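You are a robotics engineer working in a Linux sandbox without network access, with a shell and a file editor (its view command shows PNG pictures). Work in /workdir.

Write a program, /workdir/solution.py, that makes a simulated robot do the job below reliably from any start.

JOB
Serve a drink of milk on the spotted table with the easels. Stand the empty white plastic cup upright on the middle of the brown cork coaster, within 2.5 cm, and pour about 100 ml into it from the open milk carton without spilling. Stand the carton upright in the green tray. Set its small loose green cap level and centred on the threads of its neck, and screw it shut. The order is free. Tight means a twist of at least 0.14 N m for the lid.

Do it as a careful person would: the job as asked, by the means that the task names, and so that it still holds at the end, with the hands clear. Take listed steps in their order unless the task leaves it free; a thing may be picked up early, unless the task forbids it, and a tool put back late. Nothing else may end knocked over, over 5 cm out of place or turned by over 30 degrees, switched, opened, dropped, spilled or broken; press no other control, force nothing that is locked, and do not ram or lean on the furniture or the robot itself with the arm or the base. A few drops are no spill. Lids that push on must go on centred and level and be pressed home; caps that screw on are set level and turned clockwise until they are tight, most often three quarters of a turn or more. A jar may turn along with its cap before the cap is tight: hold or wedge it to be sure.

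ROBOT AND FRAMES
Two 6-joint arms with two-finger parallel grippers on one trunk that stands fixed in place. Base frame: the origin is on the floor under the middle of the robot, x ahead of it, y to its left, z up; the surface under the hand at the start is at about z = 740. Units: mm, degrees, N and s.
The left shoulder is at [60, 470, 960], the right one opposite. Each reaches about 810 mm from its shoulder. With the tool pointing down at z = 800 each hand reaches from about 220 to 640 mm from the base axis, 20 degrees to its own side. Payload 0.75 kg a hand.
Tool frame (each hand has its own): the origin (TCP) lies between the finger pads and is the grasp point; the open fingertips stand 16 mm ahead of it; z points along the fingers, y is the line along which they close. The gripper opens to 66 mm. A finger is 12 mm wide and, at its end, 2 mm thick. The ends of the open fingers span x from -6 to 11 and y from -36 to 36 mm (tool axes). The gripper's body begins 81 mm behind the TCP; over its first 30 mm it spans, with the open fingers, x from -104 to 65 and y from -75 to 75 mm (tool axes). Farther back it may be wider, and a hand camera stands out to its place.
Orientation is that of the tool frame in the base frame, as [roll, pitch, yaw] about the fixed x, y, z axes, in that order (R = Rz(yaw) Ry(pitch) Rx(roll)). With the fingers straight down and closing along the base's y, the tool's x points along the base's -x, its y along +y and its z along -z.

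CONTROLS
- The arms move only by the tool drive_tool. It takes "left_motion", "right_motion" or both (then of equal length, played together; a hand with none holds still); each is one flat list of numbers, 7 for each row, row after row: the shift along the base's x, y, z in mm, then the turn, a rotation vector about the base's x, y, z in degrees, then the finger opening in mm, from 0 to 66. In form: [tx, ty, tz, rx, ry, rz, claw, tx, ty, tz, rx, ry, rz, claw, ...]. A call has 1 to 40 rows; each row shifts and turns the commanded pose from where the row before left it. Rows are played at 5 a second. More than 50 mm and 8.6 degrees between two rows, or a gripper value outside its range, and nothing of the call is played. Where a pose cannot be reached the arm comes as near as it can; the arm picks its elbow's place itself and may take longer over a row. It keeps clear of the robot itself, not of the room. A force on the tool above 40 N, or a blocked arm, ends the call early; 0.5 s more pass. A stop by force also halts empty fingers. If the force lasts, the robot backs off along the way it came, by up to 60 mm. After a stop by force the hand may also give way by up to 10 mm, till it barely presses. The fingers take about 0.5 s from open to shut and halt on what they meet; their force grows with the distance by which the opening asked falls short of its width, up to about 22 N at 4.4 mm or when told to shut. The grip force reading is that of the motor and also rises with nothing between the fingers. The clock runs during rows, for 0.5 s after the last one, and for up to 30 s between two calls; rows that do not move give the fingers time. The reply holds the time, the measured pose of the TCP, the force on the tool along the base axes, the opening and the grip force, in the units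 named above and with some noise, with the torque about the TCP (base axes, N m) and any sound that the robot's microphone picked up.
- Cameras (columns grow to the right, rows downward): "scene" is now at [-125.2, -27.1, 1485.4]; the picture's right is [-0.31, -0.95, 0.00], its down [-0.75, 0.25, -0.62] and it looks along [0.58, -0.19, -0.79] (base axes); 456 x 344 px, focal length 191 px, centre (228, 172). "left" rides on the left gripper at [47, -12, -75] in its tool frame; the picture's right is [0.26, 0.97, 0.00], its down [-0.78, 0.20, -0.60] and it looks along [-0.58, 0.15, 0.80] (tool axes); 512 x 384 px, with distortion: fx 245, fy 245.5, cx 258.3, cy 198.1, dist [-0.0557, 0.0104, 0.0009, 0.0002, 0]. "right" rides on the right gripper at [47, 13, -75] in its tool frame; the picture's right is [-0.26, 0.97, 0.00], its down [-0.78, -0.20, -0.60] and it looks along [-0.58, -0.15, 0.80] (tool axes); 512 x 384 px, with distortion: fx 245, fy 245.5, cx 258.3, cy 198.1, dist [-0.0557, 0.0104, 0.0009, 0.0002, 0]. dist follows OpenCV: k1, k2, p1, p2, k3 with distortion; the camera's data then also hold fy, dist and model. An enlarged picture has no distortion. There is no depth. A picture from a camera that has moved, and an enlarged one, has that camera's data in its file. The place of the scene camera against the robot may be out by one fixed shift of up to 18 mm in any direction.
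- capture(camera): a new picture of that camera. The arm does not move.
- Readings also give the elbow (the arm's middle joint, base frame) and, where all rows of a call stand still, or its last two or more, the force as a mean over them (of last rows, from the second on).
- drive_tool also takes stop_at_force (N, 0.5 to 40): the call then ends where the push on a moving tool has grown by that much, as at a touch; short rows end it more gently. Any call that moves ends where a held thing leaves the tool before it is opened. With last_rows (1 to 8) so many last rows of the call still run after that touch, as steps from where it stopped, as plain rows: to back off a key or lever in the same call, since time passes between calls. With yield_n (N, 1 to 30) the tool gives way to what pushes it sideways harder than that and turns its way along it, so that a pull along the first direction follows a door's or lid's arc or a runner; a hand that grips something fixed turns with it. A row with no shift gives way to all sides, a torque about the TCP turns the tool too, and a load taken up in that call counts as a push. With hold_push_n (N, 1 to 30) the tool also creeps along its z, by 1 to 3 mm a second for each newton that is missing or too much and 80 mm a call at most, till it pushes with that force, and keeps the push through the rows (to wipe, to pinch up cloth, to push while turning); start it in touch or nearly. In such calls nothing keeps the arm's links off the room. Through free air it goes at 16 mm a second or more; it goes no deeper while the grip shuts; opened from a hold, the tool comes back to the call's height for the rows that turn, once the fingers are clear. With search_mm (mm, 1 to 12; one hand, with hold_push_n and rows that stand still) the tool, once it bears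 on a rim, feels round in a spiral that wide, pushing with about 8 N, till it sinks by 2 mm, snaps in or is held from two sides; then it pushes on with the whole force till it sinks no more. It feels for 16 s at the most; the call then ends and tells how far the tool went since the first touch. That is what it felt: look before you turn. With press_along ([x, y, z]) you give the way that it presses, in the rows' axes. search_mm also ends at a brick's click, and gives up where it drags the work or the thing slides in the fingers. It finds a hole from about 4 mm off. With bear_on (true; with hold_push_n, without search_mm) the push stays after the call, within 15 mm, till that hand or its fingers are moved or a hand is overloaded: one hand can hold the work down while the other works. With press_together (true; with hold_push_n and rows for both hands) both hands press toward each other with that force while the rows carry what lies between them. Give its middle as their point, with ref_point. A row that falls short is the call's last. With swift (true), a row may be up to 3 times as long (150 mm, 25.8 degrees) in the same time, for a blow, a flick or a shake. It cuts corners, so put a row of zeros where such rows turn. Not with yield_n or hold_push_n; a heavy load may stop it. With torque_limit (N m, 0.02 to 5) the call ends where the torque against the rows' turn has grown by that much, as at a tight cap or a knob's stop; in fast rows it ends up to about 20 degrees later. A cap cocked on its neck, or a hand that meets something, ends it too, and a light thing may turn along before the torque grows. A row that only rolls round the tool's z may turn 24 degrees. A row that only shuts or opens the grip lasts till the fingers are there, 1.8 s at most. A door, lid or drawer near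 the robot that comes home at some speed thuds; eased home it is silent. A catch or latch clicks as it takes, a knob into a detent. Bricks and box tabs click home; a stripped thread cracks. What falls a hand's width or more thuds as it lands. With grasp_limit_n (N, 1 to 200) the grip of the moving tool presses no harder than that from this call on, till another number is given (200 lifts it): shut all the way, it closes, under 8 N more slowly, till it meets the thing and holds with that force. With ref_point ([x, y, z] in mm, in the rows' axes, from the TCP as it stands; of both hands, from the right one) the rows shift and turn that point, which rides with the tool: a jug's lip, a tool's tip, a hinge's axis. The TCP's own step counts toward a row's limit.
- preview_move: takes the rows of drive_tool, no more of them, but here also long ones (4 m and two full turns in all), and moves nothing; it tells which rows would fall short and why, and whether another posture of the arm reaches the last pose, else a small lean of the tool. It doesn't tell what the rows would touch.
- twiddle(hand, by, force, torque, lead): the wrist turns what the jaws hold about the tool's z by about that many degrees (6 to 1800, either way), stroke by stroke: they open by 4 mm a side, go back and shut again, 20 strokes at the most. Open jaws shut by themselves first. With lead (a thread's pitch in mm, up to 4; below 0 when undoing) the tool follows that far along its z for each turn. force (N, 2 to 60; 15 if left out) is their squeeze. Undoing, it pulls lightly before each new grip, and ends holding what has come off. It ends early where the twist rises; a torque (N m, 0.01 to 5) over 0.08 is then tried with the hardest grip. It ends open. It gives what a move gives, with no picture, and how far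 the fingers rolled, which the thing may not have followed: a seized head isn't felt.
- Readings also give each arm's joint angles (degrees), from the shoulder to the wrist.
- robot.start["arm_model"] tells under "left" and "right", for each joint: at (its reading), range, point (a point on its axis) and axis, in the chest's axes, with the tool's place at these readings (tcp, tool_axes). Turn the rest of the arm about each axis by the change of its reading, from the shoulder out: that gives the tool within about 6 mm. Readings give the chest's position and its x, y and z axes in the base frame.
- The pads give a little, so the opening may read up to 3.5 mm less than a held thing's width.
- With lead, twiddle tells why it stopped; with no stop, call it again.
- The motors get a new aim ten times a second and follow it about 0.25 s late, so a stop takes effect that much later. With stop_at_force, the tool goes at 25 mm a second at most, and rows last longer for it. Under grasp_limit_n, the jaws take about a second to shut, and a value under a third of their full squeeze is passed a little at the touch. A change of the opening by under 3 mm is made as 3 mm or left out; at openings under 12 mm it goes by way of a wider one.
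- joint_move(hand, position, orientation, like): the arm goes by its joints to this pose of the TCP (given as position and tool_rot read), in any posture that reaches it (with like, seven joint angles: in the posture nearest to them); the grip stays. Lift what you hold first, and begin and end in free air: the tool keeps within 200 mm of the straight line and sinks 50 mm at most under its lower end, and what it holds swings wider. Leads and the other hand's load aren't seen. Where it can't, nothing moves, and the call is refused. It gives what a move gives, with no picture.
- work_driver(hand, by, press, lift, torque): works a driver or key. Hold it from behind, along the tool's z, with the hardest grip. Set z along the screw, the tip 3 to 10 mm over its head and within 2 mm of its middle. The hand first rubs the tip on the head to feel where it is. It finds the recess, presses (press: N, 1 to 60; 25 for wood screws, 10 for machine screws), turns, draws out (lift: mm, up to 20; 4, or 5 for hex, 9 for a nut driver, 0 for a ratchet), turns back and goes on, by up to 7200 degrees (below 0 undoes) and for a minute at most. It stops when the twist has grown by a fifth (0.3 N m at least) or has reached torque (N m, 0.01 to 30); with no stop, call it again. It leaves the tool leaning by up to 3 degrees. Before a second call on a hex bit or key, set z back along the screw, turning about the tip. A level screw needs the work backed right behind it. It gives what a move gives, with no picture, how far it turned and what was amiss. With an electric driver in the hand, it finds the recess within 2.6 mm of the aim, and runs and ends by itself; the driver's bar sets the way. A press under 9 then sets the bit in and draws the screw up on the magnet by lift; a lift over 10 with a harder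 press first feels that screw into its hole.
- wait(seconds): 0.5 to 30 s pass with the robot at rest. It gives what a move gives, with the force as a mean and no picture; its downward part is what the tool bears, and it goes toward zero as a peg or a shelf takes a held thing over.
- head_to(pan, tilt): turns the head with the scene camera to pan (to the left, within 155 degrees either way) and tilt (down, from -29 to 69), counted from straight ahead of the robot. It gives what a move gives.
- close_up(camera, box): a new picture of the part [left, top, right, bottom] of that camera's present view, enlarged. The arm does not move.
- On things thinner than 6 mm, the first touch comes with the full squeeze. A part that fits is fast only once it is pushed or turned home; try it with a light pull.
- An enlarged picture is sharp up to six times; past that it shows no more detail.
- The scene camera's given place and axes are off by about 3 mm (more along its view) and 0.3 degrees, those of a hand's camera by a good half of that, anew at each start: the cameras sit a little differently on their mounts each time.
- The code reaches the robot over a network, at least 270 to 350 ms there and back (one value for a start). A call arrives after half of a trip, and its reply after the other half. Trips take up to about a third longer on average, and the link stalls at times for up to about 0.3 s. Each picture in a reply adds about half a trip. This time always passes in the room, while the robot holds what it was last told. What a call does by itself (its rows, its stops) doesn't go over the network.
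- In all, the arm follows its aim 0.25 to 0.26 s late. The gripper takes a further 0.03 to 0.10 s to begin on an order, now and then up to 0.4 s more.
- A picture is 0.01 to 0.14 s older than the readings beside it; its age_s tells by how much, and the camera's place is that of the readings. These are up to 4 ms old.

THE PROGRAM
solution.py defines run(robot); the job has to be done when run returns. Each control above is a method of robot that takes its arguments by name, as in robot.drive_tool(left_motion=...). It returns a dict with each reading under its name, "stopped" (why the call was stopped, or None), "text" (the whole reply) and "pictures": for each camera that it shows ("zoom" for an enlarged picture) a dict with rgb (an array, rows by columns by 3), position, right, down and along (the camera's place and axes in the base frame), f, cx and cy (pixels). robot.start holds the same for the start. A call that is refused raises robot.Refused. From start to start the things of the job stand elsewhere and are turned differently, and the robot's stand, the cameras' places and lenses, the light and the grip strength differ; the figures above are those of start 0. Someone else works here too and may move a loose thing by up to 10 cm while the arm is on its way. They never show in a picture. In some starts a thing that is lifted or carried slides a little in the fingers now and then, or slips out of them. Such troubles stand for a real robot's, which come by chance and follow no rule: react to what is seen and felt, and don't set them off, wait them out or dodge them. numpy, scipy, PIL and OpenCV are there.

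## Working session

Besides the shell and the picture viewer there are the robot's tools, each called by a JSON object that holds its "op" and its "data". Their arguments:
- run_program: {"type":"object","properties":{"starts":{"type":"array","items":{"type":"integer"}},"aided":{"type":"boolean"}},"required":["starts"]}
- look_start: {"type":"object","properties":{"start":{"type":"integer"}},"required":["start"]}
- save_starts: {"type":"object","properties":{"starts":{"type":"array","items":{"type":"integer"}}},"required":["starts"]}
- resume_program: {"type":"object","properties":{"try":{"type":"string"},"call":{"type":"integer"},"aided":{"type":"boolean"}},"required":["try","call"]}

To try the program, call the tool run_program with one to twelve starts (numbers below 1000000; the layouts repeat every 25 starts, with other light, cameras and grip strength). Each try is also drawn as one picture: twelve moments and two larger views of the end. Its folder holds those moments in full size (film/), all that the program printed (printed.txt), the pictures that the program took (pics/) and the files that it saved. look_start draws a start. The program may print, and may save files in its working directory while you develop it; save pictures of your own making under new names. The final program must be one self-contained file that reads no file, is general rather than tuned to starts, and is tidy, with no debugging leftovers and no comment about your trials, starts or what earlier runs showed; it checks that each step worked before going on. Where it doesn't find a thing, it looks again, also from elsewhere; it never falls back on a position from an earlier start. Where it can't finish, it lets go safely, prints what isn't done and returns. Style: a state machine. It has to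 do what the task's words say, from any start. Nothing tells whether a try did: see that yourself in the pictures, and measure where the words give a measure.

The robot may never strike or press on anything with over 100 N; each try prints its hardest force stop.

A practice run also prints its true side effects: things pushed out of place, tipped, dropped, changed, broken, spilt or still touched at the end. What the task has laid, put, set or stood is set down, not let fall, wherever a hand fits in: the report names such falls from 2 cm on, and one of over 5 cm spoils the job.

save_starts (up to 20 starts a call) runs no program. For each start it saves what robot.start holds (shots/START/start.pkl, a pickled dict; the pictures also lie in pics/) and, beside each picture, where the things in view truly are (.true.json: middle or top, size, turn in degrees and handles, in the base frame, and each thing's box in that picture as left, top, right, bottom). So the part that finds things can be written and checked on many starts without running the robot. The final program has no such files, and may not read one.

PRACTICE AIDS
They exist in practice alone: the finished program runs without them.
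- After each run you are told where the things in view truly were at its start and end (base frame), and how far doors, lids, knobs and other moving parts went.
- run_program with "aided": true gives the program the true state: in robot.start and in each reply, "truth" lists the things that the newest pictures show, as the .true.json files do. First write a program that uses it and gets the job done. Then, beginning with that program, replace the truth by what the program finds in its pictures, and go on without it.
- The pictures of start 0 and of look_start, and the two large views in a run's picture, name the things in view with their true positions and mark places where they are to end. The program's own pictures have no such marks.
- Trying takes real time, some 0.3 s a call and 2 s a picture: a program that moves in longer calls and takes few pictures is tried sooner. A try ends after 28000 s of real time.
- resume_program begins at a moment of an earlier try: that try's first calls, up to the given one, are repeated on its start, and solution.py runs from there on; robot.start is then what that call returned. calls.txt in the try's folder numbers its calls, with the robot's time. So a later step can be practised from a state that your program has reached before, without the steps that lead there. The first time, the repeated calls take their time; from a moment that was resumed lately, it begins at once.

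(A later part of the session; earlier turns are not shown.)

```bash
cd /workdir && cat src/50_plan.py && cat src/40_room.py
```

```text
# ---------------------------------------------------------------- planning

class Grasp:
    """A way to hold a thing: the tool's pose and the way out in the thing's frame, and what the fingers do.

    On the way in, the hand's camera looks at `shape` before it goes to each of the `stops`: a part
    of the way, and how exactly to stand there. A thing that slides by more than `give` is taken anew.
    """

    def __init__(self, kind, tool, way, opening, force, widths, penalty, stops, shape=None):
        self.kind, self.tool, self.way = kind, tool, np.array(way, float)
        self.stops, self.shape, self.depth_doubt = stops, shape or kind, 2.0 * (kind is CARTON)
        self.give, self.sway = {CARTON: (14.0, 2.0), CUP: (9.0, 4.0), CAP: (3.5, 0.5)}[kind]
        self.opening, self.force, self.widths, self.penalty = opening, force, widths, penalty
        self.before = tool.shifted(way)

    def holds(self, opening):
        return self.widths[0] < opening < self.widths[1]


def rim_grasp(side, pitch, flipped):
    tool = Pose((0, side * 33.2, 71), turn([-side * 8.4, 0, 0]) @ aimed((0, 0, 0), 0, pitch, flipped).R)
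    return Grasp(CUP, tool, -55 * tool.R[:, 2], 32, 8, (0.8, 12), 0.2 * (80 - pitch) + 2 * (not flipped), ((0.6, 2.5), (0, None)))


TOP_GRASPS = [Grasp(CARTON, aimed((0, 0, 165), 0, pitch, flipped), (0, 0, 65), 66, 200, (54, 63.5), 0.12 * abs(pitch - 75) + 1.5 * (not flipped), ((0.8, 1.3), (0, None)))
              for pitch, flipped in product((72, 88, 55, 38), (True, False))]
SIDE_GRASPS = [Grasp(CARTON, aimed((-7, 0, 97), 0, pitch), (-62, 0, 15), 66, 200, (54, 63.5), 0.1 * pitch, ((1, 1.3), (0.65, None), (0, None)), CARTON_BODY)
               for pitch in (5, 17, 29)]
RIM_GRASPS = [rim_grasp(*choice) for choice in product((1, -1), (80, 62), (True, False))]
CAP_GRASPS = [Grasp(CAP, aimed((0, 0, 17.5), 0, 90), (0, 0, 40), 44, 19, (24, 30), 0, ((0.4, 1.2), (0, 1.2)))]

Load = namedtuple("Load", "grasp hold origin")
Pick = namedtuple("Pick", "merit arm grasp pose before at")
Slide = namedtuple("Slide", "merit poses end")
Carry = namedtuple("Carry", "merit slide poses end")
Pour = namedtuple("Pour", "merit bonus heading side ready")

READY_TILT, FIRST_TILT, LAST_TILT = 66.0, 77.0, 110.0
CAP_HEADINGS = (15, -10, 40)
BENDS = [(0, 0.5), (70, 0.5), (-70, 0.5), (0, 0.15), (0, 0.85), (140, 0.5), (-140, 0.5)]
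CARTON_SKIN = np.concatenate([np.linspace(a, b, 12) for z in (0, *range(112, 193, 8))
                              for a, b in zip(rectangle(45, 30.5, z), np.roll(rectangle(45, 30.5, z), 1, 0))])


def best_of(options, enough=GOOD):
    """The first option that is good enough, else the best that will do at all, else None."""
    best = None
    for option in options:
        if option is not None and option[0] > (best[0] if best else LEAST):
            best = option
            if option[0] >= enough:
                break
    return best


def plan_picks(room, arms, pose, grasps):
    """All ways to take a thing where it stands, the best first. `pose` in each is turned to suit the grasp."""
    kind, picks = grasps[0].kind, []
    near = kind.name, "neck", "coaster", "carton" if pose.p[2] > TABLE + CARTON_TOP else "table"
    for arm, grasp, yaw in product(arms, grasps, range(0, 360, 20 if kind.round else 180)):
        thing = pose @ Pose(R=about_z(yaw))
        for q in arm.postures(thing @ grasp.before):
            path = arm.line(q, thing @ grasp.tool, step=24)
            merit = room.merit(arm, path, grasp.opening, near=near)
            if merit > LEAST:
                picks.append(Pick(merit, arm, grasp, thing, q, path[-1]))
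    return sorted(picks, key=lambda pick: pick.grasp.penalty - pick.merit - 0.03 * pick.arm.ease(pick.at))


def lifting(arm, q):
    """How easily the arm lifts the carton from a posture."""
    rise = arm.line(q, arm.tool(q).shifted(45 * UP), step=24)
    return arm.reserve(rise + [rise[-1] - (0, 1, 0, 0, 0, 0)]) if rise else -np.inf


def plan_slide(room, arm, q, load, other):
    """How to draw a carton that stands too far out over the table, until the arm can lift it; or None."""
    start = arm.tool(q)

    def ways():
        yield Slide(lifting(arm, q), [], q)
        for distance, swerve in product((35, 70, 105), (0, 25, -25, 50, -50)):
            end = start.shifted(distance * about_z(heading_of(arm.chain.shoulder - start.p) + swerve)[:, 0] + 3 * UP)
            path = arm.line(q, end, step=24)
            if path:
                skin = [arm.tool(stop).apply(load) for stop in (path[len(path) // 2], path[-1])]
                yield Slide(min(room.merit(arm, path, 60, near=("table",), other=other), room.floor_gap(np.concatenate(skin)),
                                arm.reserve(path, lifted=False), lifting(arm, path[-1])), [end], path[-1])

    return best_of(ways(), FAIR)


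def plan_carry(room, arm, q, kind, hold, goal, other=None):
    """The lowest clear way for a held thing to a goal pose; `hold` is the tool's pose in the thing's frame."""
    load, slide = hold.local(surface(kind)), Slide(AMPLE, [], q)
    if kind is CARTON and arm.tool(q).apply(load)[:, 2].min() < TABLE + 15:
        slide = plan_slide(room, arm, q, load, other)
        if slide is None:
            return None
    ends = arm.tool(slide.end), goal @ hold
    across = np.cross(UP, ends[1].p - ends[0].p)
    across /= max(length(across), 1e-9)

    def ways():
        for height in (22, 45, 72, 108, 150, 228):
            high, over = (end.shifted(max(0, TABLE + height - end.apply(load)[:, 2].min()) * UP) for end in ends)
            rise = arm.line(slide.end, high, step=24)
            for bend, turned in BENDS if rise and arm.postures(over) else ():
                middle = Pose((high.p + over.p) / 2 + bend * across, high.towards(over, turned).R)
                way = arm.line(rise[-1], middle, over, step=24)
                merit = room.merit(arm, way, 60, load, other=other)
                fall = merit > LEAST and arm.line(way[-1], ends[1], step=24)
                if fall:
                    merit = min(merit, slide.merit, room.merit(arm, rise + fall, 60, near=("table", "coaster"), other=other),
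                                arm.reserve(rise + way + fall) if kind is CARTON else AMPLE)
                    yield Carry(merit, slide.poses, [high, middle, over], fall[-1])

    return best_of(ways(), min(GOOD + 2, slide.merit))


def in_tray(tray, carton, margin=0.0):
    return bool(np.all(np.abs(tray.local(CARTON.corners(carton))[:, :2]) < np.array([100, 80]) - margin))


def tray_spots(tray, most_yaw=105):
    """Poses for the carton that leave room to the tray's walls."""
    for yaw, x, y in product(range(0, most_yaw + 1, 15), (0, -18, 18, -36, 36), (0, -15, 15, -30, 30)):
        spot = standing(*(tray.p[:2] + (x, y)), TABLE + TRAY_FLOOR, yaw)
        if in_tray(tray, spot, 12):
            yield spot


def table_spots(room, at):
    """Poses for the carton on the table between tray and coaster, out of the cup's way."""
    room, skin = room.changed(CARTON), surface(CARTON)
    across = np.linspace(at[TRAY].p, at[COASTER].p, 21)[8:15, :2]
    for yaw, x in product(range(0, 106, 15), (0, -30, 30, -60, 60, -90, 90, -120)):
        spots = [standing(*(place + (x, 0)), TABLE, yaw) for place in across]
        spots = [spot for spot in spots if room.floor_gap(spot.apply(skin)) > GOOD - 2 and length((spot.p - at[CUP].p)[:2]) > 130]
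        yield from spots[:1] + spots[2:][-1:]


def spout(cup, pour, tilt):
    """The tilted carton's pose: its lip over the cup, its body just clear of the rim and well above the table."""
    R = about_z(pour.heading) @ about_y(tilt) @ about_z(-pour.side)
    lip = LIP_RADIUS * about_z(pour.side)[:, 0] + NECK_TOP * UP
    pose = Pose(cup.p - 8 * about_z(pour.heading)[:, 0] - R @ lip, R)
    points = pose.apply(CARTON_SKIN) - cup.p
    off_rim = np.maximum(length(points[:, :2]) - CUP_RADIUS - 6, 0)
    return pose.shifted(max(np.max(CUP_HEIGHT + 10 - 1.5 * off_rim - points[:, 2]), 70 - points[:, 2].min()) * UP)


def shadowed(eye, points, balls):
    """Which points have a ball in their line of sight."""
    return np.any(length(np.cross(balls[:, None, :3] - eye, unit(points - eye))) < balls[:, 3:] + 3, 0)


def plan_pours(room, arm, hold, cup, scene):
    """All ways to tilt the carton over the cup with the milk's level in view, the best first.

    The bonus goes to a short fall of the milk, and to a carton whose top the scene camera sees.
    """
    load, eye, pours = hold.local(surface(CARTON)), scene.pose.p, []
    wall = far_wall(cup, eye, np.array([35.0, 52.0])).reshape(-1, 3)
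    for heading, side in product(range(40, 290, 10), (90, -90, 75, -75, 60, -60)):
        pour = Pour(0, 0, heading, side, None)
        for q in arm.postures(spout(cup, pour, READY_TILT) @ hold):
            poses = [spout(cup, pour, tilt) for tilt in (FIRST_TILT, 92, LAST_TILT)]
            blocked = np.any([hidden(scene, wall, [CARTON.corners(pose, 4)]) for pose in poses], 0)
            path = arm.line(q, *[pose @ hold for pose in poses], step=24) if blocked.mean() < 0.4 else None
            merit = room.merit(arm, path, 60, load, near=("cup",))
            if merit > LEAST:
                balls = np.concatenate([arm.balls(stop, 60) for stop in (path[-1], path[-4])])
                blocked |= shadowed(eye, wall, balls)
                top = poses[1].apply(circle(30, CARTON_TOP, 12))
                seen = (1 - shadowed(eye, top, balls).mean()) * (poses[1].R[:, 2] @ unit(eye - top[0]) > 0.12)
                fall = poses[1].apply(NECK_TOP * UP)[2] - LIP_RADIUS - cup.p[2] - CUP_HEIGHT
                pours.append(Pour(min(merit, arm.reserve(path + path[::-1]), AMPLE - 45 * blocked.mean()),
                                  0.2 * (56 - fall) + 2.5 * seen, heading, side, q))
    return sorted((pour for pour in pours if pour.merit > LEAST), key=lambda pour: -worth(pour, AMPLE) - 0.02 * pour.merit)


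def worth(pour, merit):
    return min(pour.merit, merit, GOOD) + pour.bonus


def plan_way_to_pour(room, arm, q, hold, cup, pours):
    """The best of the pours that the carton can be carried to from posture q, as (merit, pour, carry), or None."""
    def ways():
        for pour in [pour for pour in pours if pour.ready[4] * q[4] > 0][:5]:
            carry = plan_carry(room, arm, q, CARTON, hold, spout(cup, pour, READY_TILT))
            if carry and np.abs(carry.end - pour.ready).max() < 5:
                yield worth(pour, carry.merit), pour, carry

    return best_of(ways())


def plan_serving(room, arm, spots, cup, scene, reach=lambda spot: (AMPLE,)):
    """A side pick of the carton, at one of the spots, that leads to a pour: (merit, pick, how it gets there), or None."""
    empty = room.changed(CARTON).changed(CUP, cup)
    pours = {grasp: plan_pours(empty, arm, grasp.tool, cup, scene) for grasp in SIDE_GRASPS}

    def promise(pick):
        return min(pick.merit, max((worth(pour, AMPLE) for pour in pours[pick.grasp] if pour.ready[4] * pick.at[4] > 0), default=0))

    def ways():
        picks = [pick for spot in spots for pick in plan_picks(empty.changed(CARTON, spot), [arm], spot, SIDE_GRASPS) if promise(pick)]
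        for pick in sorted(picks, key=lambda pick: pick.grasp.penalty - min(promise(pick), lifting(arm, pick.at)) - 0.03 * arm.ease(pick.at))[:60]:
            move = reach(pick.pose)
            if move:
                way = plan_way_to_pour(empty, arm, pick.at, pick.grasp.tool, cup, pours[pick.grasp])
                yield way and (min(pick.merit, move[0], way[1].merit, way[2].merit), pick, move)

    return best_of(islice(ways(), 15))


def plan_move(room, picks, goals, other=None):
    """The best pick and the goal to which it carries a thing, as (merit, pick, goal), or None."""
    def ways():
        for pick in picks:
            arm, grasp, empty = pick.arm, pick.grasp, room.changed(pick.grasp.kind)
            for goal in goals(pick.pose):
                for q in arm.postures(goal @ grasp.before):
                    merit = q[4] * pick.at[4] > 0 and empty.merit(arm, arm.line(q, goal @ grasp.tool, step=24), near=("table", "coaster"))
                    if merit > LEAST:
                        carry = plan_carry(empty, arm, pick.at, grasp.kind, grasp.tool, goal, other)
                        yield carry and (min(pick.merit, carry.merit, merit), pick, goal)

    return best_of(islice(ways(), 8))


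def carton_picks(room, arms, pose):
    """The ways to take the carton and move it, best from above."""
    picks = plan_picks(room, arms, pose, TOP_GRASPS) + plan_picks(room, arms, pose, SIDE_GRASPS)
    merits = {id(pick): plan_slide(room.changed(CARTON), pick.arm, pick.at, pick.grasp.tool.local(surface(CARTON)), None) for pick in picks}
    return sorted((pick for pick in picks if merits[id(pick)]), key=lambda pick: -min(merits[id(pick)].merit, pick.merit, GOOD))


def either_way(spots):
    return [spot @ Pose(R=about_z(yaw)) for spot in spots for yaw in (0, 180)]


def plan_staging(room, arms, at, cup, scene):
    """A move of the carton to where the right hand can take it to pour: (merit, pick, goal), or None."""
    picks = carton_picks(room, arms, at[CARTON])
    plans = (plan_serving(room, arms[0], spots, cup, scene, lambda spot: plan_move(room, picks, lambda _: either_way([spot])))
             for spots in (tray_spots(at[TRAY]), table_spots(room, at)))
    serving = best_of(plans, FAIR + 2)
    return serving and (serving[0], *serving[2][1:])


def plan_storing(room, arms, at):
    """Any move of the carton into the tray: (merit, pick, goal), or None."""
    spots = either_way(tray_spots(at[TRAY], 165))
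    return plan_move(room, carton_picks(room, arms, at[CARTON]), lambda pose: sorted(spots, key=lambda spot: abs(wrap(spot.yaw - pose.yaw)))[::5])


def over_neck(carton):
    """Poses for the cap from which it goes straight down onto the neck."""
    return [standing(*carton.apply((NECK_TOP + 20) * UP), heading) for heading in CAP_HEADINGS]


def plan_capping(room, arm, at, other):
    """A pick of the cap from which it gets over the neck, as (merit, pick), or None."""
    picks = plan_picks(room, [arm], at[CAP], CAP_GRASPS)[:5]
    ways = ((pick, plan_carry(room.changed(CAP), arm, pick.at, CAP, pick.grasp.tool, goal, other))
            for pick in picks for goal in over_neck(at[CARTON]))
    return best_of((carry and (min(pick.merit, carry.merit), pick) for pick, carry in ways), min([GOOD] + [pick.merit for pick in picks[:1]]))


def plan_standing(room, arms, at, start, grasp, hold):
    """A carry of the carton, from the posture `start`, to where in the tray the right hand can hold it while the left one caps it.

    Returns (merit, carry, spot), or None.
    """
    (right, left), room, stands = arms, room.changed(CARTON), []
    loose = CAP in at and not left.load and at[CAP].p[2] < TABLE + CARTON_TOP
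    for spot in tray_spots(at[TRAY]):
        there = room.changed(CARTON, spot)
        capping = left.postures(over_neck(spot)[0] @ CAP_GRASPS[0].tool)
        for q in right.postures(spot @ hold):
            merit = there.merit(right, right.line(q, (spot @ hold).shifted(spot.R @ grasp.way), step=24), near=("carton", "table"))
            if merit > LEAST and q[4] * start[4] > 0 and capping:
                seated = left.chain.solve(left.chain.tool(capping[0]).shifted(-25 * UP), capping[0])
                rolls = [np.r_[seated[:5], roll] for roll in range(-180, 180, 20)]
                picks = [pick.merit for pick in plan_picks(there, [left], at[CAP], CAP_GRASPS)] if loose else [AMPLE]
                merit = min(merit, there.gaps(left, rolls, 38, near=("carton", "neck"), other=right.balls(q, 60)).min(),
                            2 * left.ease(capping[0]), right.reserve([q, q]), max(picks, default=0), GOOD + 6)
                stands.append((merit, 0.03 * right.ease(q) + 0.05 * left.ease(capping[0]), spot))

    def ways():
        for merit, _, spot in sorted(stands, key=lambda stand: -stand[0] - stand[1])[:12]:
            carry = plan_carry(room, right, start, CARTON, hold, spot, left.balls(left.q, left.opening))
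            if carry:
                capping = plan_capping(room.changed(CARTON, spot), left, {**at, CARTON: spot}, right.balls(carry.end, 60)) if loose else (AMPLE,)
                yield capping and (min(merit, carry.merit, capping[0]), carry, spot)

    return best_of(ways(), min(GOOD, max((stand[0] for stand in stands), default=0)) - 2)


# ---------------------------------------------------------------- the room

AMPLE, GOOD, FAIR, LEAST = 25.0, 14.0, 9.0, 2.0


class Room:
    """What the arms must keep clear of, as boxes with rounded upright edges; from `edge` on there is surely table."""

    def __init__(self, base):
        self.edge = np.inf
        self.boxes = {"table": (Pose((600, 0, TABLE - 200)), (900, 2000, 200), 0),
                      "platform": (Pose(base + (-125, 0, 635)), (302, 700, 200), 0),
                      "head": (Pose(base + (-160, 0, 1480)), (130, 130, 130), 130)}

    def put(self, kind, pose):
        self.edge = min(self.edge, kind.corners(pose)[:, 0].min())
        if kind is TRAY:
            for x, y in ((1, 0), (-1, 0), (0, 1), (0, -1)):
                self.boxes[f"tray {x} {y}"] = (pose @ Pose((98 * x, 78 * y, 12.5)), (2 if x else 100, 2 if y else 80, 12.5), 0)
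        else:
            self.boxes[kind.name] = (pose @ Pose((0, 0, kind.half[2])), kind.half, kind.half[0] * kind.round)
        if kind is CARTON:
            self.boxes["neck"] = (pose @ Pose((0, 0, CARTON_TOP)), (12, 12, NECK_TOP - CARTON_TOP), 12)

    def changed(self, kind, pose=None):
        """A copy of the room with one thing elsewhere, or gone."""
        room = copy.copy(self)
        room.boxes = {name: box for name, box in self.boxes.items() if name not in (kind.name, "neck" * (kind is CARTON))}
        if pose is not None:
            room.put(kind, pose)
        return room

    def put_easel(self, number, front, low, high):
        """A ledge with the frame behind it, a board that leans back from it, and a picture on the board."""
        middle, half = (low + high) / 2, (high - low) / 2
        board = Pose((front + 13, middle, TABLE + 25), about_y(34))
        self.boxes[f"frame {number}"] = (Pose((front + 170, middle, TABLE + 25)), (168, half, 28), 0)
        self.boxes[f"board {number}"] = (board @ Pose((25, 0, 190)), (25, half, 190), 0)
        self.boxes[f"picture {number}"] = (board @ Pose((0, np.sign(middle) * 85, 225)), (19, half, 225), 0)

    def distances(self, balls, names):
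        """How far each ball is from each of the named boxes."""
        poses, halves, rounds = zip(*(self.boxes[name] for name in names))
        rounds = np.array(rounds, float)[:, None]
        local = np.einsum("bnj,bji->bni", balls[:, :3] - np.array([pose.p for pose in poses])[:, None],
                          np.array([pose.R for pose in poses]))
        out = np.abs(local) - np.array(halves, float)[:, None]
        flat = out[..., :2] + rounds[..., None]
        out = np.stack([length(np.maximum(flat, 0)) + np.minimum(flat.max(-1), 0) - rounds, out[..., 2]], -1)
        return length(np.maximum(out, 0)) + np.minimum(out.max(-1), 0) - balls[:, 3]

    def vacant(self, points):
        """Which points on the table have no furniture on them."""
        balls = np.c_[points.reshape(-1, 3)[:, :2], np.tile((TABLE + 5, 0), (points.size // 3, 1))]
        return (self.distances(balls, list(self.boxes)).min(0) > 0).reshape(points.shape[:-1])

    def floor_gap(self, points):
        """How far points just above the table are from all that stands on it, and from its edge."""
        names = [name for name in self.boxes if name != "table"]
        return min(self.distances(np.c_[points, np.zeros(len(points))], names).min(), points[:, 0].min() - self.edge + GOOD + 20)

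    def gaps(self, arm, path, opening=66.0, load=None, near=(), other=None):
        """Least distance, at each posture of a path, to the boxes and to the `other` arm's balls.

        The fingers and the load may come `near` the named boxes.
        """
        names = list(self.boxes)
        balls = np.array([arm.balls(q, opening) for q in path])
        exempt = np.arange(balls.shape[1]) < 2 * len(arm.FINGER)
        if load is not None:
            carried = np.array([np.c_[arm.tool(q).apply(load), np.zeros(len(load))] for q in path])
            balls, exempt = np.concatenate([balls, carried], 1), np.r_[exempt, [True] * len(load)]
        gaps = self.distances(balls.reshape(-1, 4), names).reshape(len(names), len(path), -1)
        least = np.where((np.isin(names, near)[:, None] & exempt)[:, None], np.inf, gaps).min((0, 2))
        if other is not None:
            ours = balls[:, :, None]
            least = np.minimum(least, (length(ours[..., :3] - other[:, :3]) - ours[..., 3] - other[:, 3]).min((1, 2)) - 10)
        return least

    def merit(self, arm, path, *args, **options):
        """How much room a path leaves, to things and to the arm's limits; the scale is mm."""
        if path is None:
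            return -np.inf
        return min(self.gaps(arm, path, *args, **options).min(), 2 * arm.ease(path), AMPLE)

    def route(self, arm, goal, other, margin=30.0):
        """Postures, joined by straight joint moves, that take an empty hand to the goal posture; or None.

        Two trees grow from the ends towards random postures and each other. Near the ends, less room is asked.
        """
        ends = np.array([arm.q, goal])
        room_at_ends = self.gaps(arm, ends, arm.claw, other=other) - 2
        tools = np.array([arm.tool(q).p for q in ends])

        def reach(start, end):
            """The part of a straight move that is free."""
            path = np.linspace(start, end, int(np.abs(end - start).max() / 2.5) + 2)
            away = length(np.array([arm.tool(q).p for q in path])[:, None] - tools)
            need = np.minimum(margin, (room_at_ends + 0.12 * away).min(1))
            blocked = np.r_[False, self.gaps(arm, path[1:], arm.claw, other=other) < need[1:], True]
            return path[np.argmax(blocked) - 1], not blocked[:-1].any()

        def grow(tree, target):
            branch = min(tree, key=lambda branch: length((branch[-1] - target) * (3, 3, 2, 1, 1, 0.5)))
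            end, arrived = reach(branch[-1], target)
            tree.append(branch + [end])
            return arrived

        random = np.random.default_rng(0)
        low = np.maximum(ends.min(0) - (20, 40, 40, 20, 20, 20), arm.chain.low + arm.MARGIN)
        high = np.minimum(ends.max(0) + (20, 5, 10, 20, 20, 20), arm.chain.high - 5)
        trees = [[[q]] for q in ends]
        for attempt in range(500):
            ours, theirs = trees[attempt % 2], trees[1 - attempt % 2]
            if attempt:
                grow(ours, ours[0][0] + random.uniform(0.2, 1) * (random.uniform(low, high) - ours[0][0]))
            if grow(theirs, ours[-1][-1]):
                break
        else:
            return None
        stops, route = trees[0][-1] + trees[1][-1][-2::-1], [ends[0]]
        while len(stops) > 1:
            stops = stops[next((i for i in range(len(stops) - 1, 1, -1) if reach(stops[0], stops[i])[1]), 1):]
            route.append(stops[0])
        for part, joints, i in product((1, 0.5, 0.5, 0.3), ([2], [1], [0], [3, 4, 5]), range(1, len(route) - 1)):
            tighter = route[i].copy()
            tighter[joints] += part * ((route[i - 1] + route[i + 1]) / 2 - route[i])[joints]
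            if reach(route[i - 1], tighter)[1] and reach(tighter, route[i + 1])[1]:
                route[i] = tighter
        return route[1:]


def surface(kind):
    """Points that stand for a carried thing."""
    half_x, half_y, half_z = kind.half
    if kind.round:
        return np.r_[circle(half_x, 2 * half_z, 12), circle(0.7 * half_x, 0, 8)]
    ring = np.r_[rectangle(half_x, half_y), rectangle(half_x / 3, half_y), [[half_x, 0, 0], [-half_x, 0, 0]]]
    return np.concatenate([ring + z * UP for z in np.linspace(0, 2 * half_z, 8)])
```

```bash
cd /workdir && cat src/25_things.py src/45_milk.py; cat exp/dev.py; cat tools/s.py tools/ed.py tools/b.sh tools/r.sh
```

```text
# ---------------------------------------------------------------- finding things

def logs(rgb):
    return np.log(rgb + 8.0)


def green(rgb):
    light = logs(rgb)
    return np.clip((light[..., 1] - np.maximum(light[..., 0], light[..., 2])) / 0.3, 0, 1)


def pale(rgb):
    return 1 - green(rgb)


def brown(rgb):
    light = logs(rgb)
    return np.clip((light[..., 0] - light[..., 2] - 0.38) / 0.3, 0, 1) * (rgb[..., 0] > rgb[..., 1])


def black(rgb):
    return -rgb.max(-1) / 150


def silhouette(corners, view, pose):
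    """Points along the outline of a convex body, in its own frame, and the outward normals across the sight lines."""
    hull = cv2.convexHull(view.project(pose.apply(corners)).astype(np.float32), returnPoints=False)[:, 0]
    points, tangents = [], []
    for start, end in zip(corners[hull], corners[np.roll(hull, -1)]):
        count = int(length(end - start) / 2.5) + 1
        points.append(start + (np.arange(count) + 0.5)[:, None] / count * (end - start))
        tangents.append(np.tile(end - start, (count, 1)))
    points = np.concatenate(points)
    return points, unit(np.cross(np.concatenate(tangents) @ pose.R.T, pose.apply(points) - view.pose.p))


def trace(view, points, normals, shade, reach):
    """How far out the edge lies across each outline point, how strong it is, and whether that place is in view.

    The edge is the steepest change of colour near to where `shade` falls; with no shade, anywhere.
    """
    pixel = np.mean(length(points - view.pose.p)) / view.focal[0]
    reach = max(reach, 1.5 * pixel)
    step = max(pixel / 2, reach / 20)
    offsets = step * np.arange(-int(reach / step) - 4, int(reach / step) + 5)
    pixels = view.project(points[:, None] + offsets[:, None] * normals[:, None])
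    colour = cv2.GaussianBlur(view.sample(pixels), (5, 3), 1.0, sigmaY=0.7)
    steep = strength = length(colour[:, :-4] - colour[:, 4:]) / 45
    if shade is not None:
        strength = ndimage.maximum_filter1d(shade(colour[:, :-4]) - shade(colour[:, 4:]), 7, axis=1)
        steep = steep * np.maximum(strength, 0)
    offsets, rows = offsets[2:-2], np.arange(len(points))
    peak = 1 + np.argmax((steep * np.exp(-0.5 * (offsets / reach) ** 2))[:, 1:-1], 1)
    before, at, after = (steep[rows, peak + i] for i in (-1, 0, 1))
    finer = np.clip(0.5 * (after - before) / np.maximum(2 * at - before - after, 1e-6), -1, 1)
    return offsets[peak] + step * finer, strength[rows, peak], view.shows(pixels).all(1) & ((colour.max(2).min(1) > 38) | (shade is black))


def hidden(view, points, hiders):
    """Which points lie behind any of the convex bodies that are given by their corners."""
    pixels = view.project(points)
    behind = np.zeros(pixels.shape[:-1], bool)
    for corners in hiders:
        hull = cv2.convexHull(view.project(corners).astype(np.float32))[:, 0]
        edges = np.roll(hull, -1, 0) - hull
        inward = np.c_[-edges[:, 1], edges[:, 0]]
        behind |= np.all(pixels @ inward.T > np.sum(hull * inward, 1), -1)
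    return behind


def plan_view(views, z, hiders=(), step=2.0):
    """The work area at one level, seen from above: colours, their points, and where anything is known."""
    maps = [view.from_above((160, -520), (760, 520), z, step) for view in views]
    colour, points, known = np.zeros_like(maps[0][0]), maps[0][1], np.zeros_like(maps[0][2])
    for view, (part, _, covered) in zip(views, maps):
        covered = covered & ~hidden(view, points, hiders) & ((part.max(-1) > 75) | (green(part) > 0.5) | ~known)
        colour[covered] = part[covered]
        known |= covered
    return colour, points, known & ((colour.max(-1) > 75) | (green(colour) > 0.5))


class Shape:
    """A thing's convex parts, each with the shade that tells it from what lies round it."""

    def __init__(self, *parts):
        self.parts = parts

    def fit(self, pose, views, doubt=(5, 5, 0, 0, 0, 5), reaches=(6, 4, 2.5, 1.5, 1.5), hiders=()):
        """The pose at which the outlines lie on the pictures' edges, and the share of them that does.

        `doubt` tells how far the given pose may be out, along and about its own axes.
        """
        start, share = pose, 0.0
        axes = np.kron(np.eye(2), pose.R)
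        stiffness = axes @ np.diag(1 / np.maximum(np.array(doubt, float), 1e-3) ** 2) @ axes.T
        for reach in reaches:
            rows, misses, grains, total, visible = [], [], [], 0, 0
            for view in views:
                for corners, shade in self.parts:
                    points, normals = silhouette(corners, view, pose)
                    points = pose.apply(points)
                    miss, strength, shown = trace(view, points, normals, shade, reach)
                    shown &= ~hidden(view, points, hiders)
                    good = shown & (strength > 0.15)
                    rows.append(np.c_[normals, np.radians(np.cross(points - pose.p, normals))][good])
                    misses.append(miss[good])
                    grains.append(np.maximum(length(points[good] - view.pose.p) / view.focal[0], 1.0))
                    total, visible = total + len(points), visible + shown.sum()
            rows, misses, grains = map(np.concatenate, (rows, misses, grains))
            change = np.zeros(6)
            for _ in range(6):
                weights = 1 / (1 + ((misses - rows @ change) / (0.35 * reach * grains)) ** 2) ** 2
                change = np.linalg.solve(rows.T * weights @ rows + stiffness,
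                                         rows.T * weights @ misses + stiffness @ pose.gap(start))
            pose = pose.shifted(change[:3]).turned(change[3:])
            share = np.sum(np.abs(misses - rows @ change) < 0.8 * grains) / max(visible, 0.7 * total)
        return pose, share

    def refit(self, pose, view, doubt, hiders=()):
        """Fits a held thing, which may have slid in the fingers: downward or, if it is tipped over, either way."""
        fits = []
        for slide in (0, 6, 13, 20, 29) if pose.tilt < 85 else (0, 6, -7, 13, -14, 20):
            fitted, share = self.fit(pose @ Pose(-slide * UP), [view], doubt, hiders=hiders)
            fits.append((share - 0.1 * (slide != 0), fitted, share))
            if share > 0.6:
                break
        return max(fits, key=lambda fit: fit[0])[1:]


class Kind(Shape):
    """A thing that stands on the table: its outlines, its box, and its look from above at one level."""

    def __init__(self, name, parts, size, level, round_=False, hole=0.0):
        super().__init__(*parts)
        self.name, self.level, self.round, self.hole = name, level, round_, hole
        self.half = np.array(size, float) / 2

    def corners(self, pose, margin=0.0):
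        half_x, half_y, half_z = self.half + margin
        if self.round:
            return pose.apply(np.r_[circle(half_x, 2 * half_z - margin, 16), circle(0.7 * half_x, 0, 16)])
        return pose.apply(np.r_[rectangle(half_x, half_y), rectangle(half_x, half_y, 2 * half_z - margin)])

    def scores(self, colour, known, yaw):
        """How well the plan view, at each place, has the thing's colour inside its outline and not outside."""
        reach = int(length(self.half[:2]) / 2) + 8
        x, y = np.moveaxis(2.0 * np.moveaxis(np.mgrid[-reach:reach + 1, -reach:reach + 1], 0, -1) @ about_z(yaw)[:2, :2], -1, 0)
        radius = np.hypot(x, y)
        out = radius - self.half[0] if self.round else np.maximum(abs(x) - self.half[0], abs(y) - self.half[1])
        shade = self.parts[0][1]
        if shade is None:
            return rim_scores(colour, known, abs(out) < 1.5, np.arctan2(y, x))
        zones = [((out < -1) & (radius >= 1.4 * self.hole), 1.0), ((out > 3) & (out < 13), -1.0), (radius < self.hole, -0.6)]
        zones = [(zone, weight) for zone, weight in zones if zone.any()]
        kernel = sum(weight * zone / zone.sum() for zone, weight in zones) / sum(abs(weight) for _, weight in zones)
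        return cv2.filter2D((2 * shade(colour) - 1) * known, -1, kernel, borderType=cv2.BORDER_CONSTANT)

    def search(self, views, hiders, possible):
        """The best fitting pose at the `possible` places in the views and the share of its outline that is seen, or None."""
        colour, points, known = plan_view(views, TABLE + self.level, hiders)
        yaws = [0] if self.round else np.arange(0, 180, 7.5)
        scores = np.array([self.scores(colour, known, yaw) for yaw in yaws])
        best, found = scores.max(0) * possible(points), []
        for _ in range(3):
            row, col = np.unravel_index(np.argmax(best), best.shape)
            if best[row, col] < 0.3:
                break
            guess = standing(*points[row, col, :2], TABLE, yaws[np.argmax(scores[:, row, col])])
            showing = [view for view in views if view.shows(view.project(points[row, col]), -30)]
            pose, share = self.fit(guess, showing, hiders=hiders)
            found.append((best[row, col] + share, pose, share))
            best[max(row - 15, 0):row + 16, max(col - 15, 0):col + 16] = 0
        return max(found, key=lambda option: option[0])[1:] if found else None


def rim_scores(colour, known, ring, angles):
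    """How well the plan view's edges, at each place, run along a ring."""
    light = cv2.GaussianBlur(logs(colour), (0, 0), 0.7)
    slope = cv2.Sobel(light, -1, 0, 1) + 1j * cv2.Sobel(light, -1, 1, 0)
    edge = (slope ** 2).sum(-1) / ((abs(slope) ** 2).sum(-1) + 0.02) * cv2.erode(known.astype(np.uint8), disc(2))
    return sum(cv2.filter2D(part, -1, ring * wave(2 * angles) / ring.sum(), borderType=cv2.BORDER_CONSTANT)
               for part, wave in ((edge.real.astype(np.float32), np.cos), (edge.imag.astype(np.float32), np.sin)))


FLAP_TIP, CARTON_TOP, NECK_TOP, NECK_RADIUS, LIP_RADIUS = 163.5, 192.0, 203.5, 10.7, 9.25
CUP_HEIGHT, CUP_RADIUS, CUP_FOOT = 83.0, 35.0, 22.8
CAP_HEIGHT, TRAY_FLOOR, COASTER_HEIGHT = 11.0, 4.0, 4.0

NECK = np.r_[circle(16.2, CARTON_TOP + 0.8), circle(NECK_RADIUS, NECK_TOP)]
CARTON = Kind("carton", [(rectangle(44.7, 29.2, CARTON_TOP), green), (NECK, pale)], (90, 61, CARTON_TOP), CARTON_TOP, hole=13.0)
CUP = Kind("cup", [(circle(CUP_RADIUS, CUP_HEIGHT), None), (np.r_[circle(CUP_RADIUS, CUP_HEIGHT), circle(CUP_FOOT)], None)],
           (70, 70, CUP_HEIGHT), CUP_HEIGHT, round_=True)
COASTER = Kind("coaster", [(np.r_[rectangle(44.7, 44.7), rectangle(44.7, 44.7, COASTER_HEIGHT)], brown)], (90, 90, 4), 3.0)
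TRAY = Kind("tray", [(np.r_[rectangle(100, 80), rectangle(100, 80, 25)], green)], (204, 160, 25), 13.0)
CAP = Kind("cap", [(np.r_[circle(13.7, 0.7), circle(13.4, 8.5), circle(12.3, CAP_HEIGHT - 0.5)], green)], (28, 28, CAP_HEIGHT), 6.0, round_=True)
KINDS = CARTON, CUP, TRAY, COASTER, CAP
CARTON_BODY = Shape((np.r_[rectangle(44.7, 29.5, 5), rectangle(44.7, 29.5, CARTON_TOP)], None))
FINGERS = Shape(*[(np.array([[-1.7, 33.1, 16], [8.7, 33.1, 16], [11.5, 46.5, -4], [-8.5, 34.9, -4]]) * (1, side, 1), black)
                  for side in (1, -1)])


def flap_shift(view, carton):
    """How far below its place the tip of the green flap shows on the carton's near, narrow face, if that is plain."""
    heights = np.arange(65.0, CARTON_TOP)
    pixels = view.project(carton.apply([[(-45.5, y, z) for y in range(-5, 6)] for z in heights]))
    flap = ndimage.binary_opening(((green(view.sample(pixels)) > 0.5) & view.shows(pixels)).any(1), np.ones(4))
    shift = FLAP_TIP - heights[np.argmax(flap)]
    return shift if flap.any() and shift > 6 else 0.0


def shows_cap(view, carton):
    """Whether the green cap, not the white neck, tops the carton."""
    return green(view.sample(view.project(carton.apply([circle(radius, NECK_TOP + 1) for radius in (4, 8)])))).mean() > 0.35


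def find_easels(views, hiders=()):
    """The front and the two ends of each easel's ledge, as (x, least y, most y)."""
    colour, points, known = plan_view(views, TABLE + 35, hiders)
    wood = ((brown(colour) > 0.4) & known).astype(np.uint8)
    wood = cv2.morphologyEx(wood, cv2.MORPH_CLOSE, np.ones((1, 5), np.uint8))
    bars = cv2.morphologyEx(wood, cv2.MORPH_OPEN, np.ones((3, 70), np.uint8))
    count, labels = cv2.connectedComponents(bars)
    ledges = []
    for label in range(1, count):
        front = np.argmax((labels == label).any(1))
        band = (labels[front:front + 12] == label).any(0)
        runs, _ = ndimage.label(band | ~known[front:front + 12].any(0))
        ends = points[front, np.isin(runs, runs[band]), 1][[0, -1]]
        ledges.append((points[front, 0, 0], *ends))
    return [(x, low, high) for x, low, high in ledges
            if not any(other[0] < x and other[1] < (low + high) / 2 < other[2] for other in ledges)]


# ---------------------------------------------------------------- the milk in the cup

def wall_radius(height):
    return 22.0 + 12.0 * height / CUP_HEIGHT


def volume_at(level):
    """Millilitres that fill the cup to a height above its foot."""
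    floor = 2.0
    low, high = wall_radius(floor), wall_radius(level)
    return np.pi / 3000 * max(level - floor, 0) * (low ** 2 + low * high + high ** 2)


def far_wall(cup, eye, heights):
    """Points on the part of the inner wall that faces the eye, in rows of equal height."""
    angles = np.radians(heading_of(cup.p - eye) + np.linspace(-40, 40, 41))
    radii = wall_radius(heights)[:, None]
    return cup.p + np.stack([radii * np.cos(angles), radii * np.sin(angles), heights[:, None] + 0 * angles], -1)


class Gauge:
    """Reads the milk's level on the cup's far wall: an edge, bright below, that the empty cup did not have."""

    HEIGHTS = np.arange(76, 2, -0.5)

    def __init__(self, cup, view, hiders):
        self.empty, self.seen = self.unroll(cup, view, hiders)

    def unroll(self, cup, view, hiders):
        """The wall's brightness by height and angle, and where it is in sight."""
        eye = view.pose.p
        wall = far_wall(cup, eye, self.HEIGHTS)
        pixels = view.project(wall)
        at_rim = view.on_level(pixels, cup.p[2] + CUP_HEIGHT)
        colour = view.sample(pixels)
        seen = (length((at_rim - cup.p)[..., :2]) < CUP_RADIUS - 2.5) & ~hidden(view, wall, hiders) & (colour.max(-1) > 35)
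        return cv2.GaussianBlur(logs(colour).mean(-1), (0, 0), 1.5), seen

    def read(self, cup, view, hiders):
        """Millilitres in the cup; 0 while no level shows."""
        light, seen = self.unroll(cup, view, hiders)
        rise = light[6:] - light[:-6] - np.maximum(self.empty[6:] - self.empty[:-6], 0) * (self.seen[6:] & self.seen[:-6])
        rise = np.ma.masked_array(rise, ~(seen[6:] & seen[:-6]))
        edge = np.where(rise.count(1) >= 10, np.ma.median(rise, 1).filled(0), 0)
        row = np.argmax(edge)
        return volume_at(self.HEIGHTS[row + 3]) if edge[row] > 0.07 else 0.0


import pickle as _pickle, time as _time, traceback as _tb, io as _io, base64 as _b64, zlib as _z, sys as _sys
np.set_printoptions(precision=1,suppress=True,linewidth=220)
NAMES=dict(carton='long life milk carton',cup='plastic cup',coaster='cork coaster back',tray='finished work tray',cap='lid')
_dbg=None; _R=None; RESUME=None
def D(*a):
    if _dbg: print(f'[{_R.n} {_R.last["t"]:.0f}]',*a,file=_dbg,flush=True)
class Logged:
    def __init__(s,robot):
        s._r=robot; s.start=robot.start; s.Refused=robot.Refused; s.log=[('start',robot.start)]; s.last=robot.start; s.n=0; s.tag=''; s.truth={}
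        s._truth(robot.start)
    def _truth(s,r):
        for t in r.get('truth',[]):
            o=s.truth.get(t['name']); s.truth[t['name']]=t
            if o and t.get('centre') and t['name'] in NAMES.values() and length(np.array(o['centre'])-t['centre'])>4:
                held=[NAMES[a.load.grasp.kind.name] for a in s.job.arms if a.load] if hasattr(s,'job') else []
                if t['name'] not in held: D('   TRUTH MOVED',t['name'],o['centre'],'->',t['centre'],t['yaw'],t.get('tilt'))
    def __getattr__(s,name):
        if name=='job': raise AttributeError
        def call(**k):
            r=getattr(s._r,name)(**k); s.n+=1; s._truth(r)
            if 'left_position' in r: s.last=r
            s.log.append((name,s.tag,k,r,None if 'left_position' in r else {a:b for a,b in s.last.items() if a!='pictures'}))
            if r.get('stopped'): D('   STOP',r['stopped'])
            for key in r:
                if 'sound' in key or 'heard' in key: D('   SOUND',key,r[key])
            return r
        return call
    def save(s): _pickle.dump(s.log,open('log.pkl','wb'))
def _globals():
    G={id(v):k for k,v in globals().items() if isinstance(v,(type,Shape))}
    for k in ('TOP_GRASPS','SIDE_GRASPS','RIM_GRASPS','CAP_GRASPS'):
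        for i,g in enumerate(globals()[k]): G[id(g)]=f'{k}[{i}]'
    return G
def checkpoint(robot,name,obj):
    G=_globals()
    class P(_pickle.Pickler):
        def persistent_id(s,o): return 'ROBOT' if o is robot else G.get(id(o))
    P(open(f'cp_{robot.n}_{name}.pkl','wb')).dump((robot.n,name,obj))
def restore(robot):
    class U(_pickle.Unpickler):
        def persistent_load(s,k): return robot if k=='ROBOT' else eval(k)
    robot.n,name,obj=U(_io.BytesIO(_z.decompress(_b64.b64decode(RESUME)))).load(); return name,obj
def tr(kind):
    t=_R.truth.get(NAMES[kind.name]); return t and (t['centre'],t['yaw'],t.get('tilt'))
def _patch():
    import functools
    def wrap_(cls,name,after=None,before=None):
        f=getattr(cls,name)
        @functools.wraps(f)
        def g(*a,**k):
            b=before and before(*a,**k); r=f(*a,**k)
            if after: after(r,b,*a,**k)
            return r
        setattr(cls,name,g)
    G=_globals()
    def st(name):
        def before(job):
            _R.tag=name; D('==',name,'cpu',round(_time.process_time()))
            if name not in('begin','choose'): checkpoint(_R,name,job)
        wrap_(Job,name,None,before)
    STATES='begin survey recover stage_carton store_carton set_carton take_cup set_cup take_carton pour stand_carton take_cap seat_cap screw_cap let_go wind_up'.split()
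    for n in STATES: st(n)
    def fit(r,b,sh,pose,views,*a,**k):
        c=_sys._getframe(2).f_code.co_name
        if c in('search','__init__'): return
        if c=='refit': c=_sys._getframe(3).f_code.co_name
        if c in('check_load','check_carton'):
            c=c[6:10]+_R.tag[:3]
            if _R.tag=='pour' and _sys._getframe(2).f_code.co_name=='refit': return
        _R.log.append(('cmd','fit',G.get(id(sh)),(_R.n,c,pose.p,pose.R,r[0].p,r[0].R,[(v.pose.p,v.pose.R) for v in views],r[1],k.get('hiders',()))))
        kind=sh if isinstance(sh,Kind) else CARTON
        D('  fit',G.get(id(sh)),c,f'sh {r[1]:.2f} d',pose.gap(r[0]),'mid',r[0].apply([0,0,(NECK_TOP if kind is CARTON else 2*kind.half[2])/2]),round(r[0].yaw),round(r[0].tilt),'true',tr(kind))
    wrap_(Shape,'fit',fit)
    wrap_(Kind,'search',lambda r,b,k,*a,**kw:D('  search',k.name,r and (r[0].p,round(r[1],2))))
    wrap_(Arm,'sight',lambda r,b,arm,*a:D('  sight',arm.side,r,b.gap(arm.pose)),lambda arm,*a:arm.pose)
    wrap_(Arm,'go',lambda r,b,arm,*p,**k:D('  go',arm.side[0],p[-1].p,'gap',arm.pose.gap(p[-1]),'calls',_R.n-b,'open',arm.opening,'F',np.array(_R.last[arm.side+'_ft_force'])),lambda *a,**k:_R.n)
    wrap_(Arm,'grip',lambda r,b,arm,*a:D('  grip',arm.side[0],a,arm.opening,_R.last[arm.side+'_grip_force'],'moved',b.gap(arm.pose)[:3]),lambda arm,*a:arm.pose)
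    wrap_(Arm,'roll',lambda r,b,arm,a,**k:D('  roll',round(a),'q5',round(arm.read_q[5]),'twist',round(arm.twist,2),'open',arm.opening,arm.pose.p,tr(CAP),tr(CARTON)))
    wrap_(Arm,'relax',lambda r,b,arm:D('  relax',b.gap(arm.pose)),lambda arm:arm.pose)
    wrap_(Arm,'jump',lambda r,b,arm,q:D('  jump',arm.side[0],b,'->',q),lambda arm,q:arm.q)
    wrap_(Hands,'take',None,lambda j,p:D('  pick',p.arm.side,G.get(id(p.grasp)),'yaw',round(p.pose.yaw),'merit',round(p.merit),p.at))
    wrap_(Hands,'carry',None,lambda j,arm,c:D('  carry merit',round(c.merit),'SLIDE'*len(c.slide),[p.p for p in c.slide+c.poses],'q',arm.q,'burden',round(arm.burden(arm.q),1)))
    wrap_(Shape,'refit',lambda r,b,sh,pose,*a:_R.tag=='pour' and D(f'  refit {r[1]:.2f}',pose.local(r[0].apply(192*UP))-192*UP))
    wrap_(Arm,'learn',lambda r,b,arm,p:b is not arm.load and D('  LEARN',(arm.load.hold.inverse()@b.hold).apply([0,0,0])*0+b.hold.p-arm.load.hold.p,b.hold.gap(arm.load.hold)[3:]),lambda arm,p:arm.load)
    wrap_(Arm,'align',lambda r,b,arm,s:D('  ALIGN',s))
    wrap_(Hands,'check_hold',lambda r,b,j,arm:D('  LOAD',arm.load.grasp.kind.name,'slide',round(arm.slide,1),'SLID'*bool(arm.slide>0.6*arm.load.grasp.give),'tilt',round(arm.carried.tilt),arm.carried.apply([0,0,(NECK_TOP if arm.load.grasp.kind is CARTON else 2*arm.load.grasp.kind.half[2])/2]),tr(arm.load.grasp.kind)))
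    wrap_(Hands,'set_down',lambda r,b,j,arm,g:D('  set',arm.carried.p-g.p,tr(arm.load.grasp.kind)))
    wrap_(Job,'fill',lambda r,b,j,p:print(f'pour h{p.heading} s{p.side} m{p.merit:.0f}'),lambda j,p:D('  pour',p))
    def tilt(r,b,j,p,t,**k):
        c=j.right.carried; _R.log.append(('cmd','pour',_R.last['t'],(c.p,c.R,j.at[CUP].p,r))); D('  TILT',round(t,1),round(c.tilt,1),'ml',round(r,1))
    wrap_(Job,'tilt_to',tilt)
    wrap_(Job,'measure_cap',lambda r,b,j:D('  MISS',r,'hold',j.left.load.hold.inverse().p))
    wrap_(Room,'put_easel',lambda r,b,room,*a:(D('  easel',np.array(a)),_R.log.append(('cmd','scene',None,(_R.job.scene.pose.p,_R.job.scene.pose.R)))))
    def tinit(self,*a): Exception.__init__(self,*a); D('!! TROUBLE',*a)
    Trouble.__init__=tinit
    wrap_(Job,'recover',None,None)
    def guard(name):
        f=getattr(Job,name)
        @functools.wraps(f)
        def g(*a,**k):
            try: return f(*a,**k)
            except (Trouble,_R.Refused): raise
            except Exception: D('!! TROUBLE BUG',_tb.format_exc()); raise
        setattr(Job,name,g)
    for n in STATES+['choose']: guard(n)
    wrap_(Eyes,'in_sight',lambda r,b,j,k:r<0.95 and D('  in_sight',k.name,round(r,2)))
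def main(robot):
    if RESUME:
        name,job=restore(robot); robot.job=job; job.begin,b=getattr(job,name),job.begin; job.work()
    else: robot.job=Job(robot); robot.job.work()
def run(robot):
    global _dbg,_R
    _R=robot=Logged(robot); _dbg=open('debug.txt','w'); _patch()
    try: main(robot)
    finally: robot.save(); print('calls',robot.n,'t',robot.last['t'],'cpu',round(_time.process_time()))
import sys,glob,re
for d in sorted(glob.glob(f'/workdir/runs/{sys.argv[1]}*')):
    try: L=open(d+'/debug.txt').read().replace('np.float64','').splitlines()
    except FileNotFoundError: print(d,'no debug'); continue
    print('##',d.split('/')[-1],' '.join(re.sub(r'_GRASPS','',m.group(1)[0]+m.group(2)) for l in L for m in [re.search(r'pick (\w+) (\S+)',l)] if m))
    sh={}
    for l in L:
        m=re.search(r'fit (\w+) (\w+) sh ([\d.]+)',l)
        if m: sh.setdefault(m.group(1)[:8]+':'+m.group(2)[:8],[]).append(float(m.group(3)))
        if any(k in l for k in('TROUBLE','SOUND','SLID ')): print('  ',l[:150])
    if len(sys.argv)>2: print('   min:',' '.join(f'{k}={min(v):.2f}' for k,v in sh.items()))
    T=[(float(m.group(1)),float(m.group(2))) for l in L for m in [re.search(r'TILT \S+ (\S+) ml (\S+)',l)] if m]
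    print('   pour',' '.join(f'{t:.0f}:{v:.0f}' for t,v in T if v>0))
    R=[(int(m.group(1)),m.group(2)) for l in L for m in [re.search(r'roll (\S+) q5 \S+ twist (\S+)',l)] if m]
    M=[m.group(1) for l in L for m in [re.search(r'MISS (\[.*?\] hold \[.*?\])',l)] if m]
    print('   cap',M[-1:] ,len(M),'turned',sum(a for a,_ in R if a>0),' '.join(t for a,t in R[-5:]))
def sub(p,a,b,n=1):
    p='/workdir/'+p; s=open(p).read(); assert a in s,(p,a); assert n==0 or s.count(a)==n,(p,a,s.count(a)); open(p,'w').write(s.replace(a,b))
G,C,T,A,RM,M,P,S,J,DV=['src/10_geometry.py','src/20_cameras.py','src/25_things.py','src/30_arm.py','src/40_room.py','src/45_milk.py','src/50_plan.py','src/60_skills.py','src/70_job.py','exp/dev.py']
def between(p,a,b,new):
    s=open('/workdir/'+p).read(); i=s.index(a); j=s.index(b,i+1) if b else len(s); open('/workdir/'+p,'w').write(s[:i]+new+s[j:])
#!/bin/bash
cd /workdir; cat src/[0-8]*.py exp/dev.py "$@" > solution.py
python -c "
import runpy; d=runpy.run_path('solution.py'); assert 'run' in d and 'main' in d; print('built')"
#!/bin/bash
# r.sh checkpoint.pkl files... : build with embedded checkpoint
cp=$1; shift; /workdir/tools/b.sh "$@"
python -c "
import zlib,base64; print('RESUME=',base64.b64encode(zlib.compress(open('$cp','rb').read())))" >> /workdir/solution.py
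```

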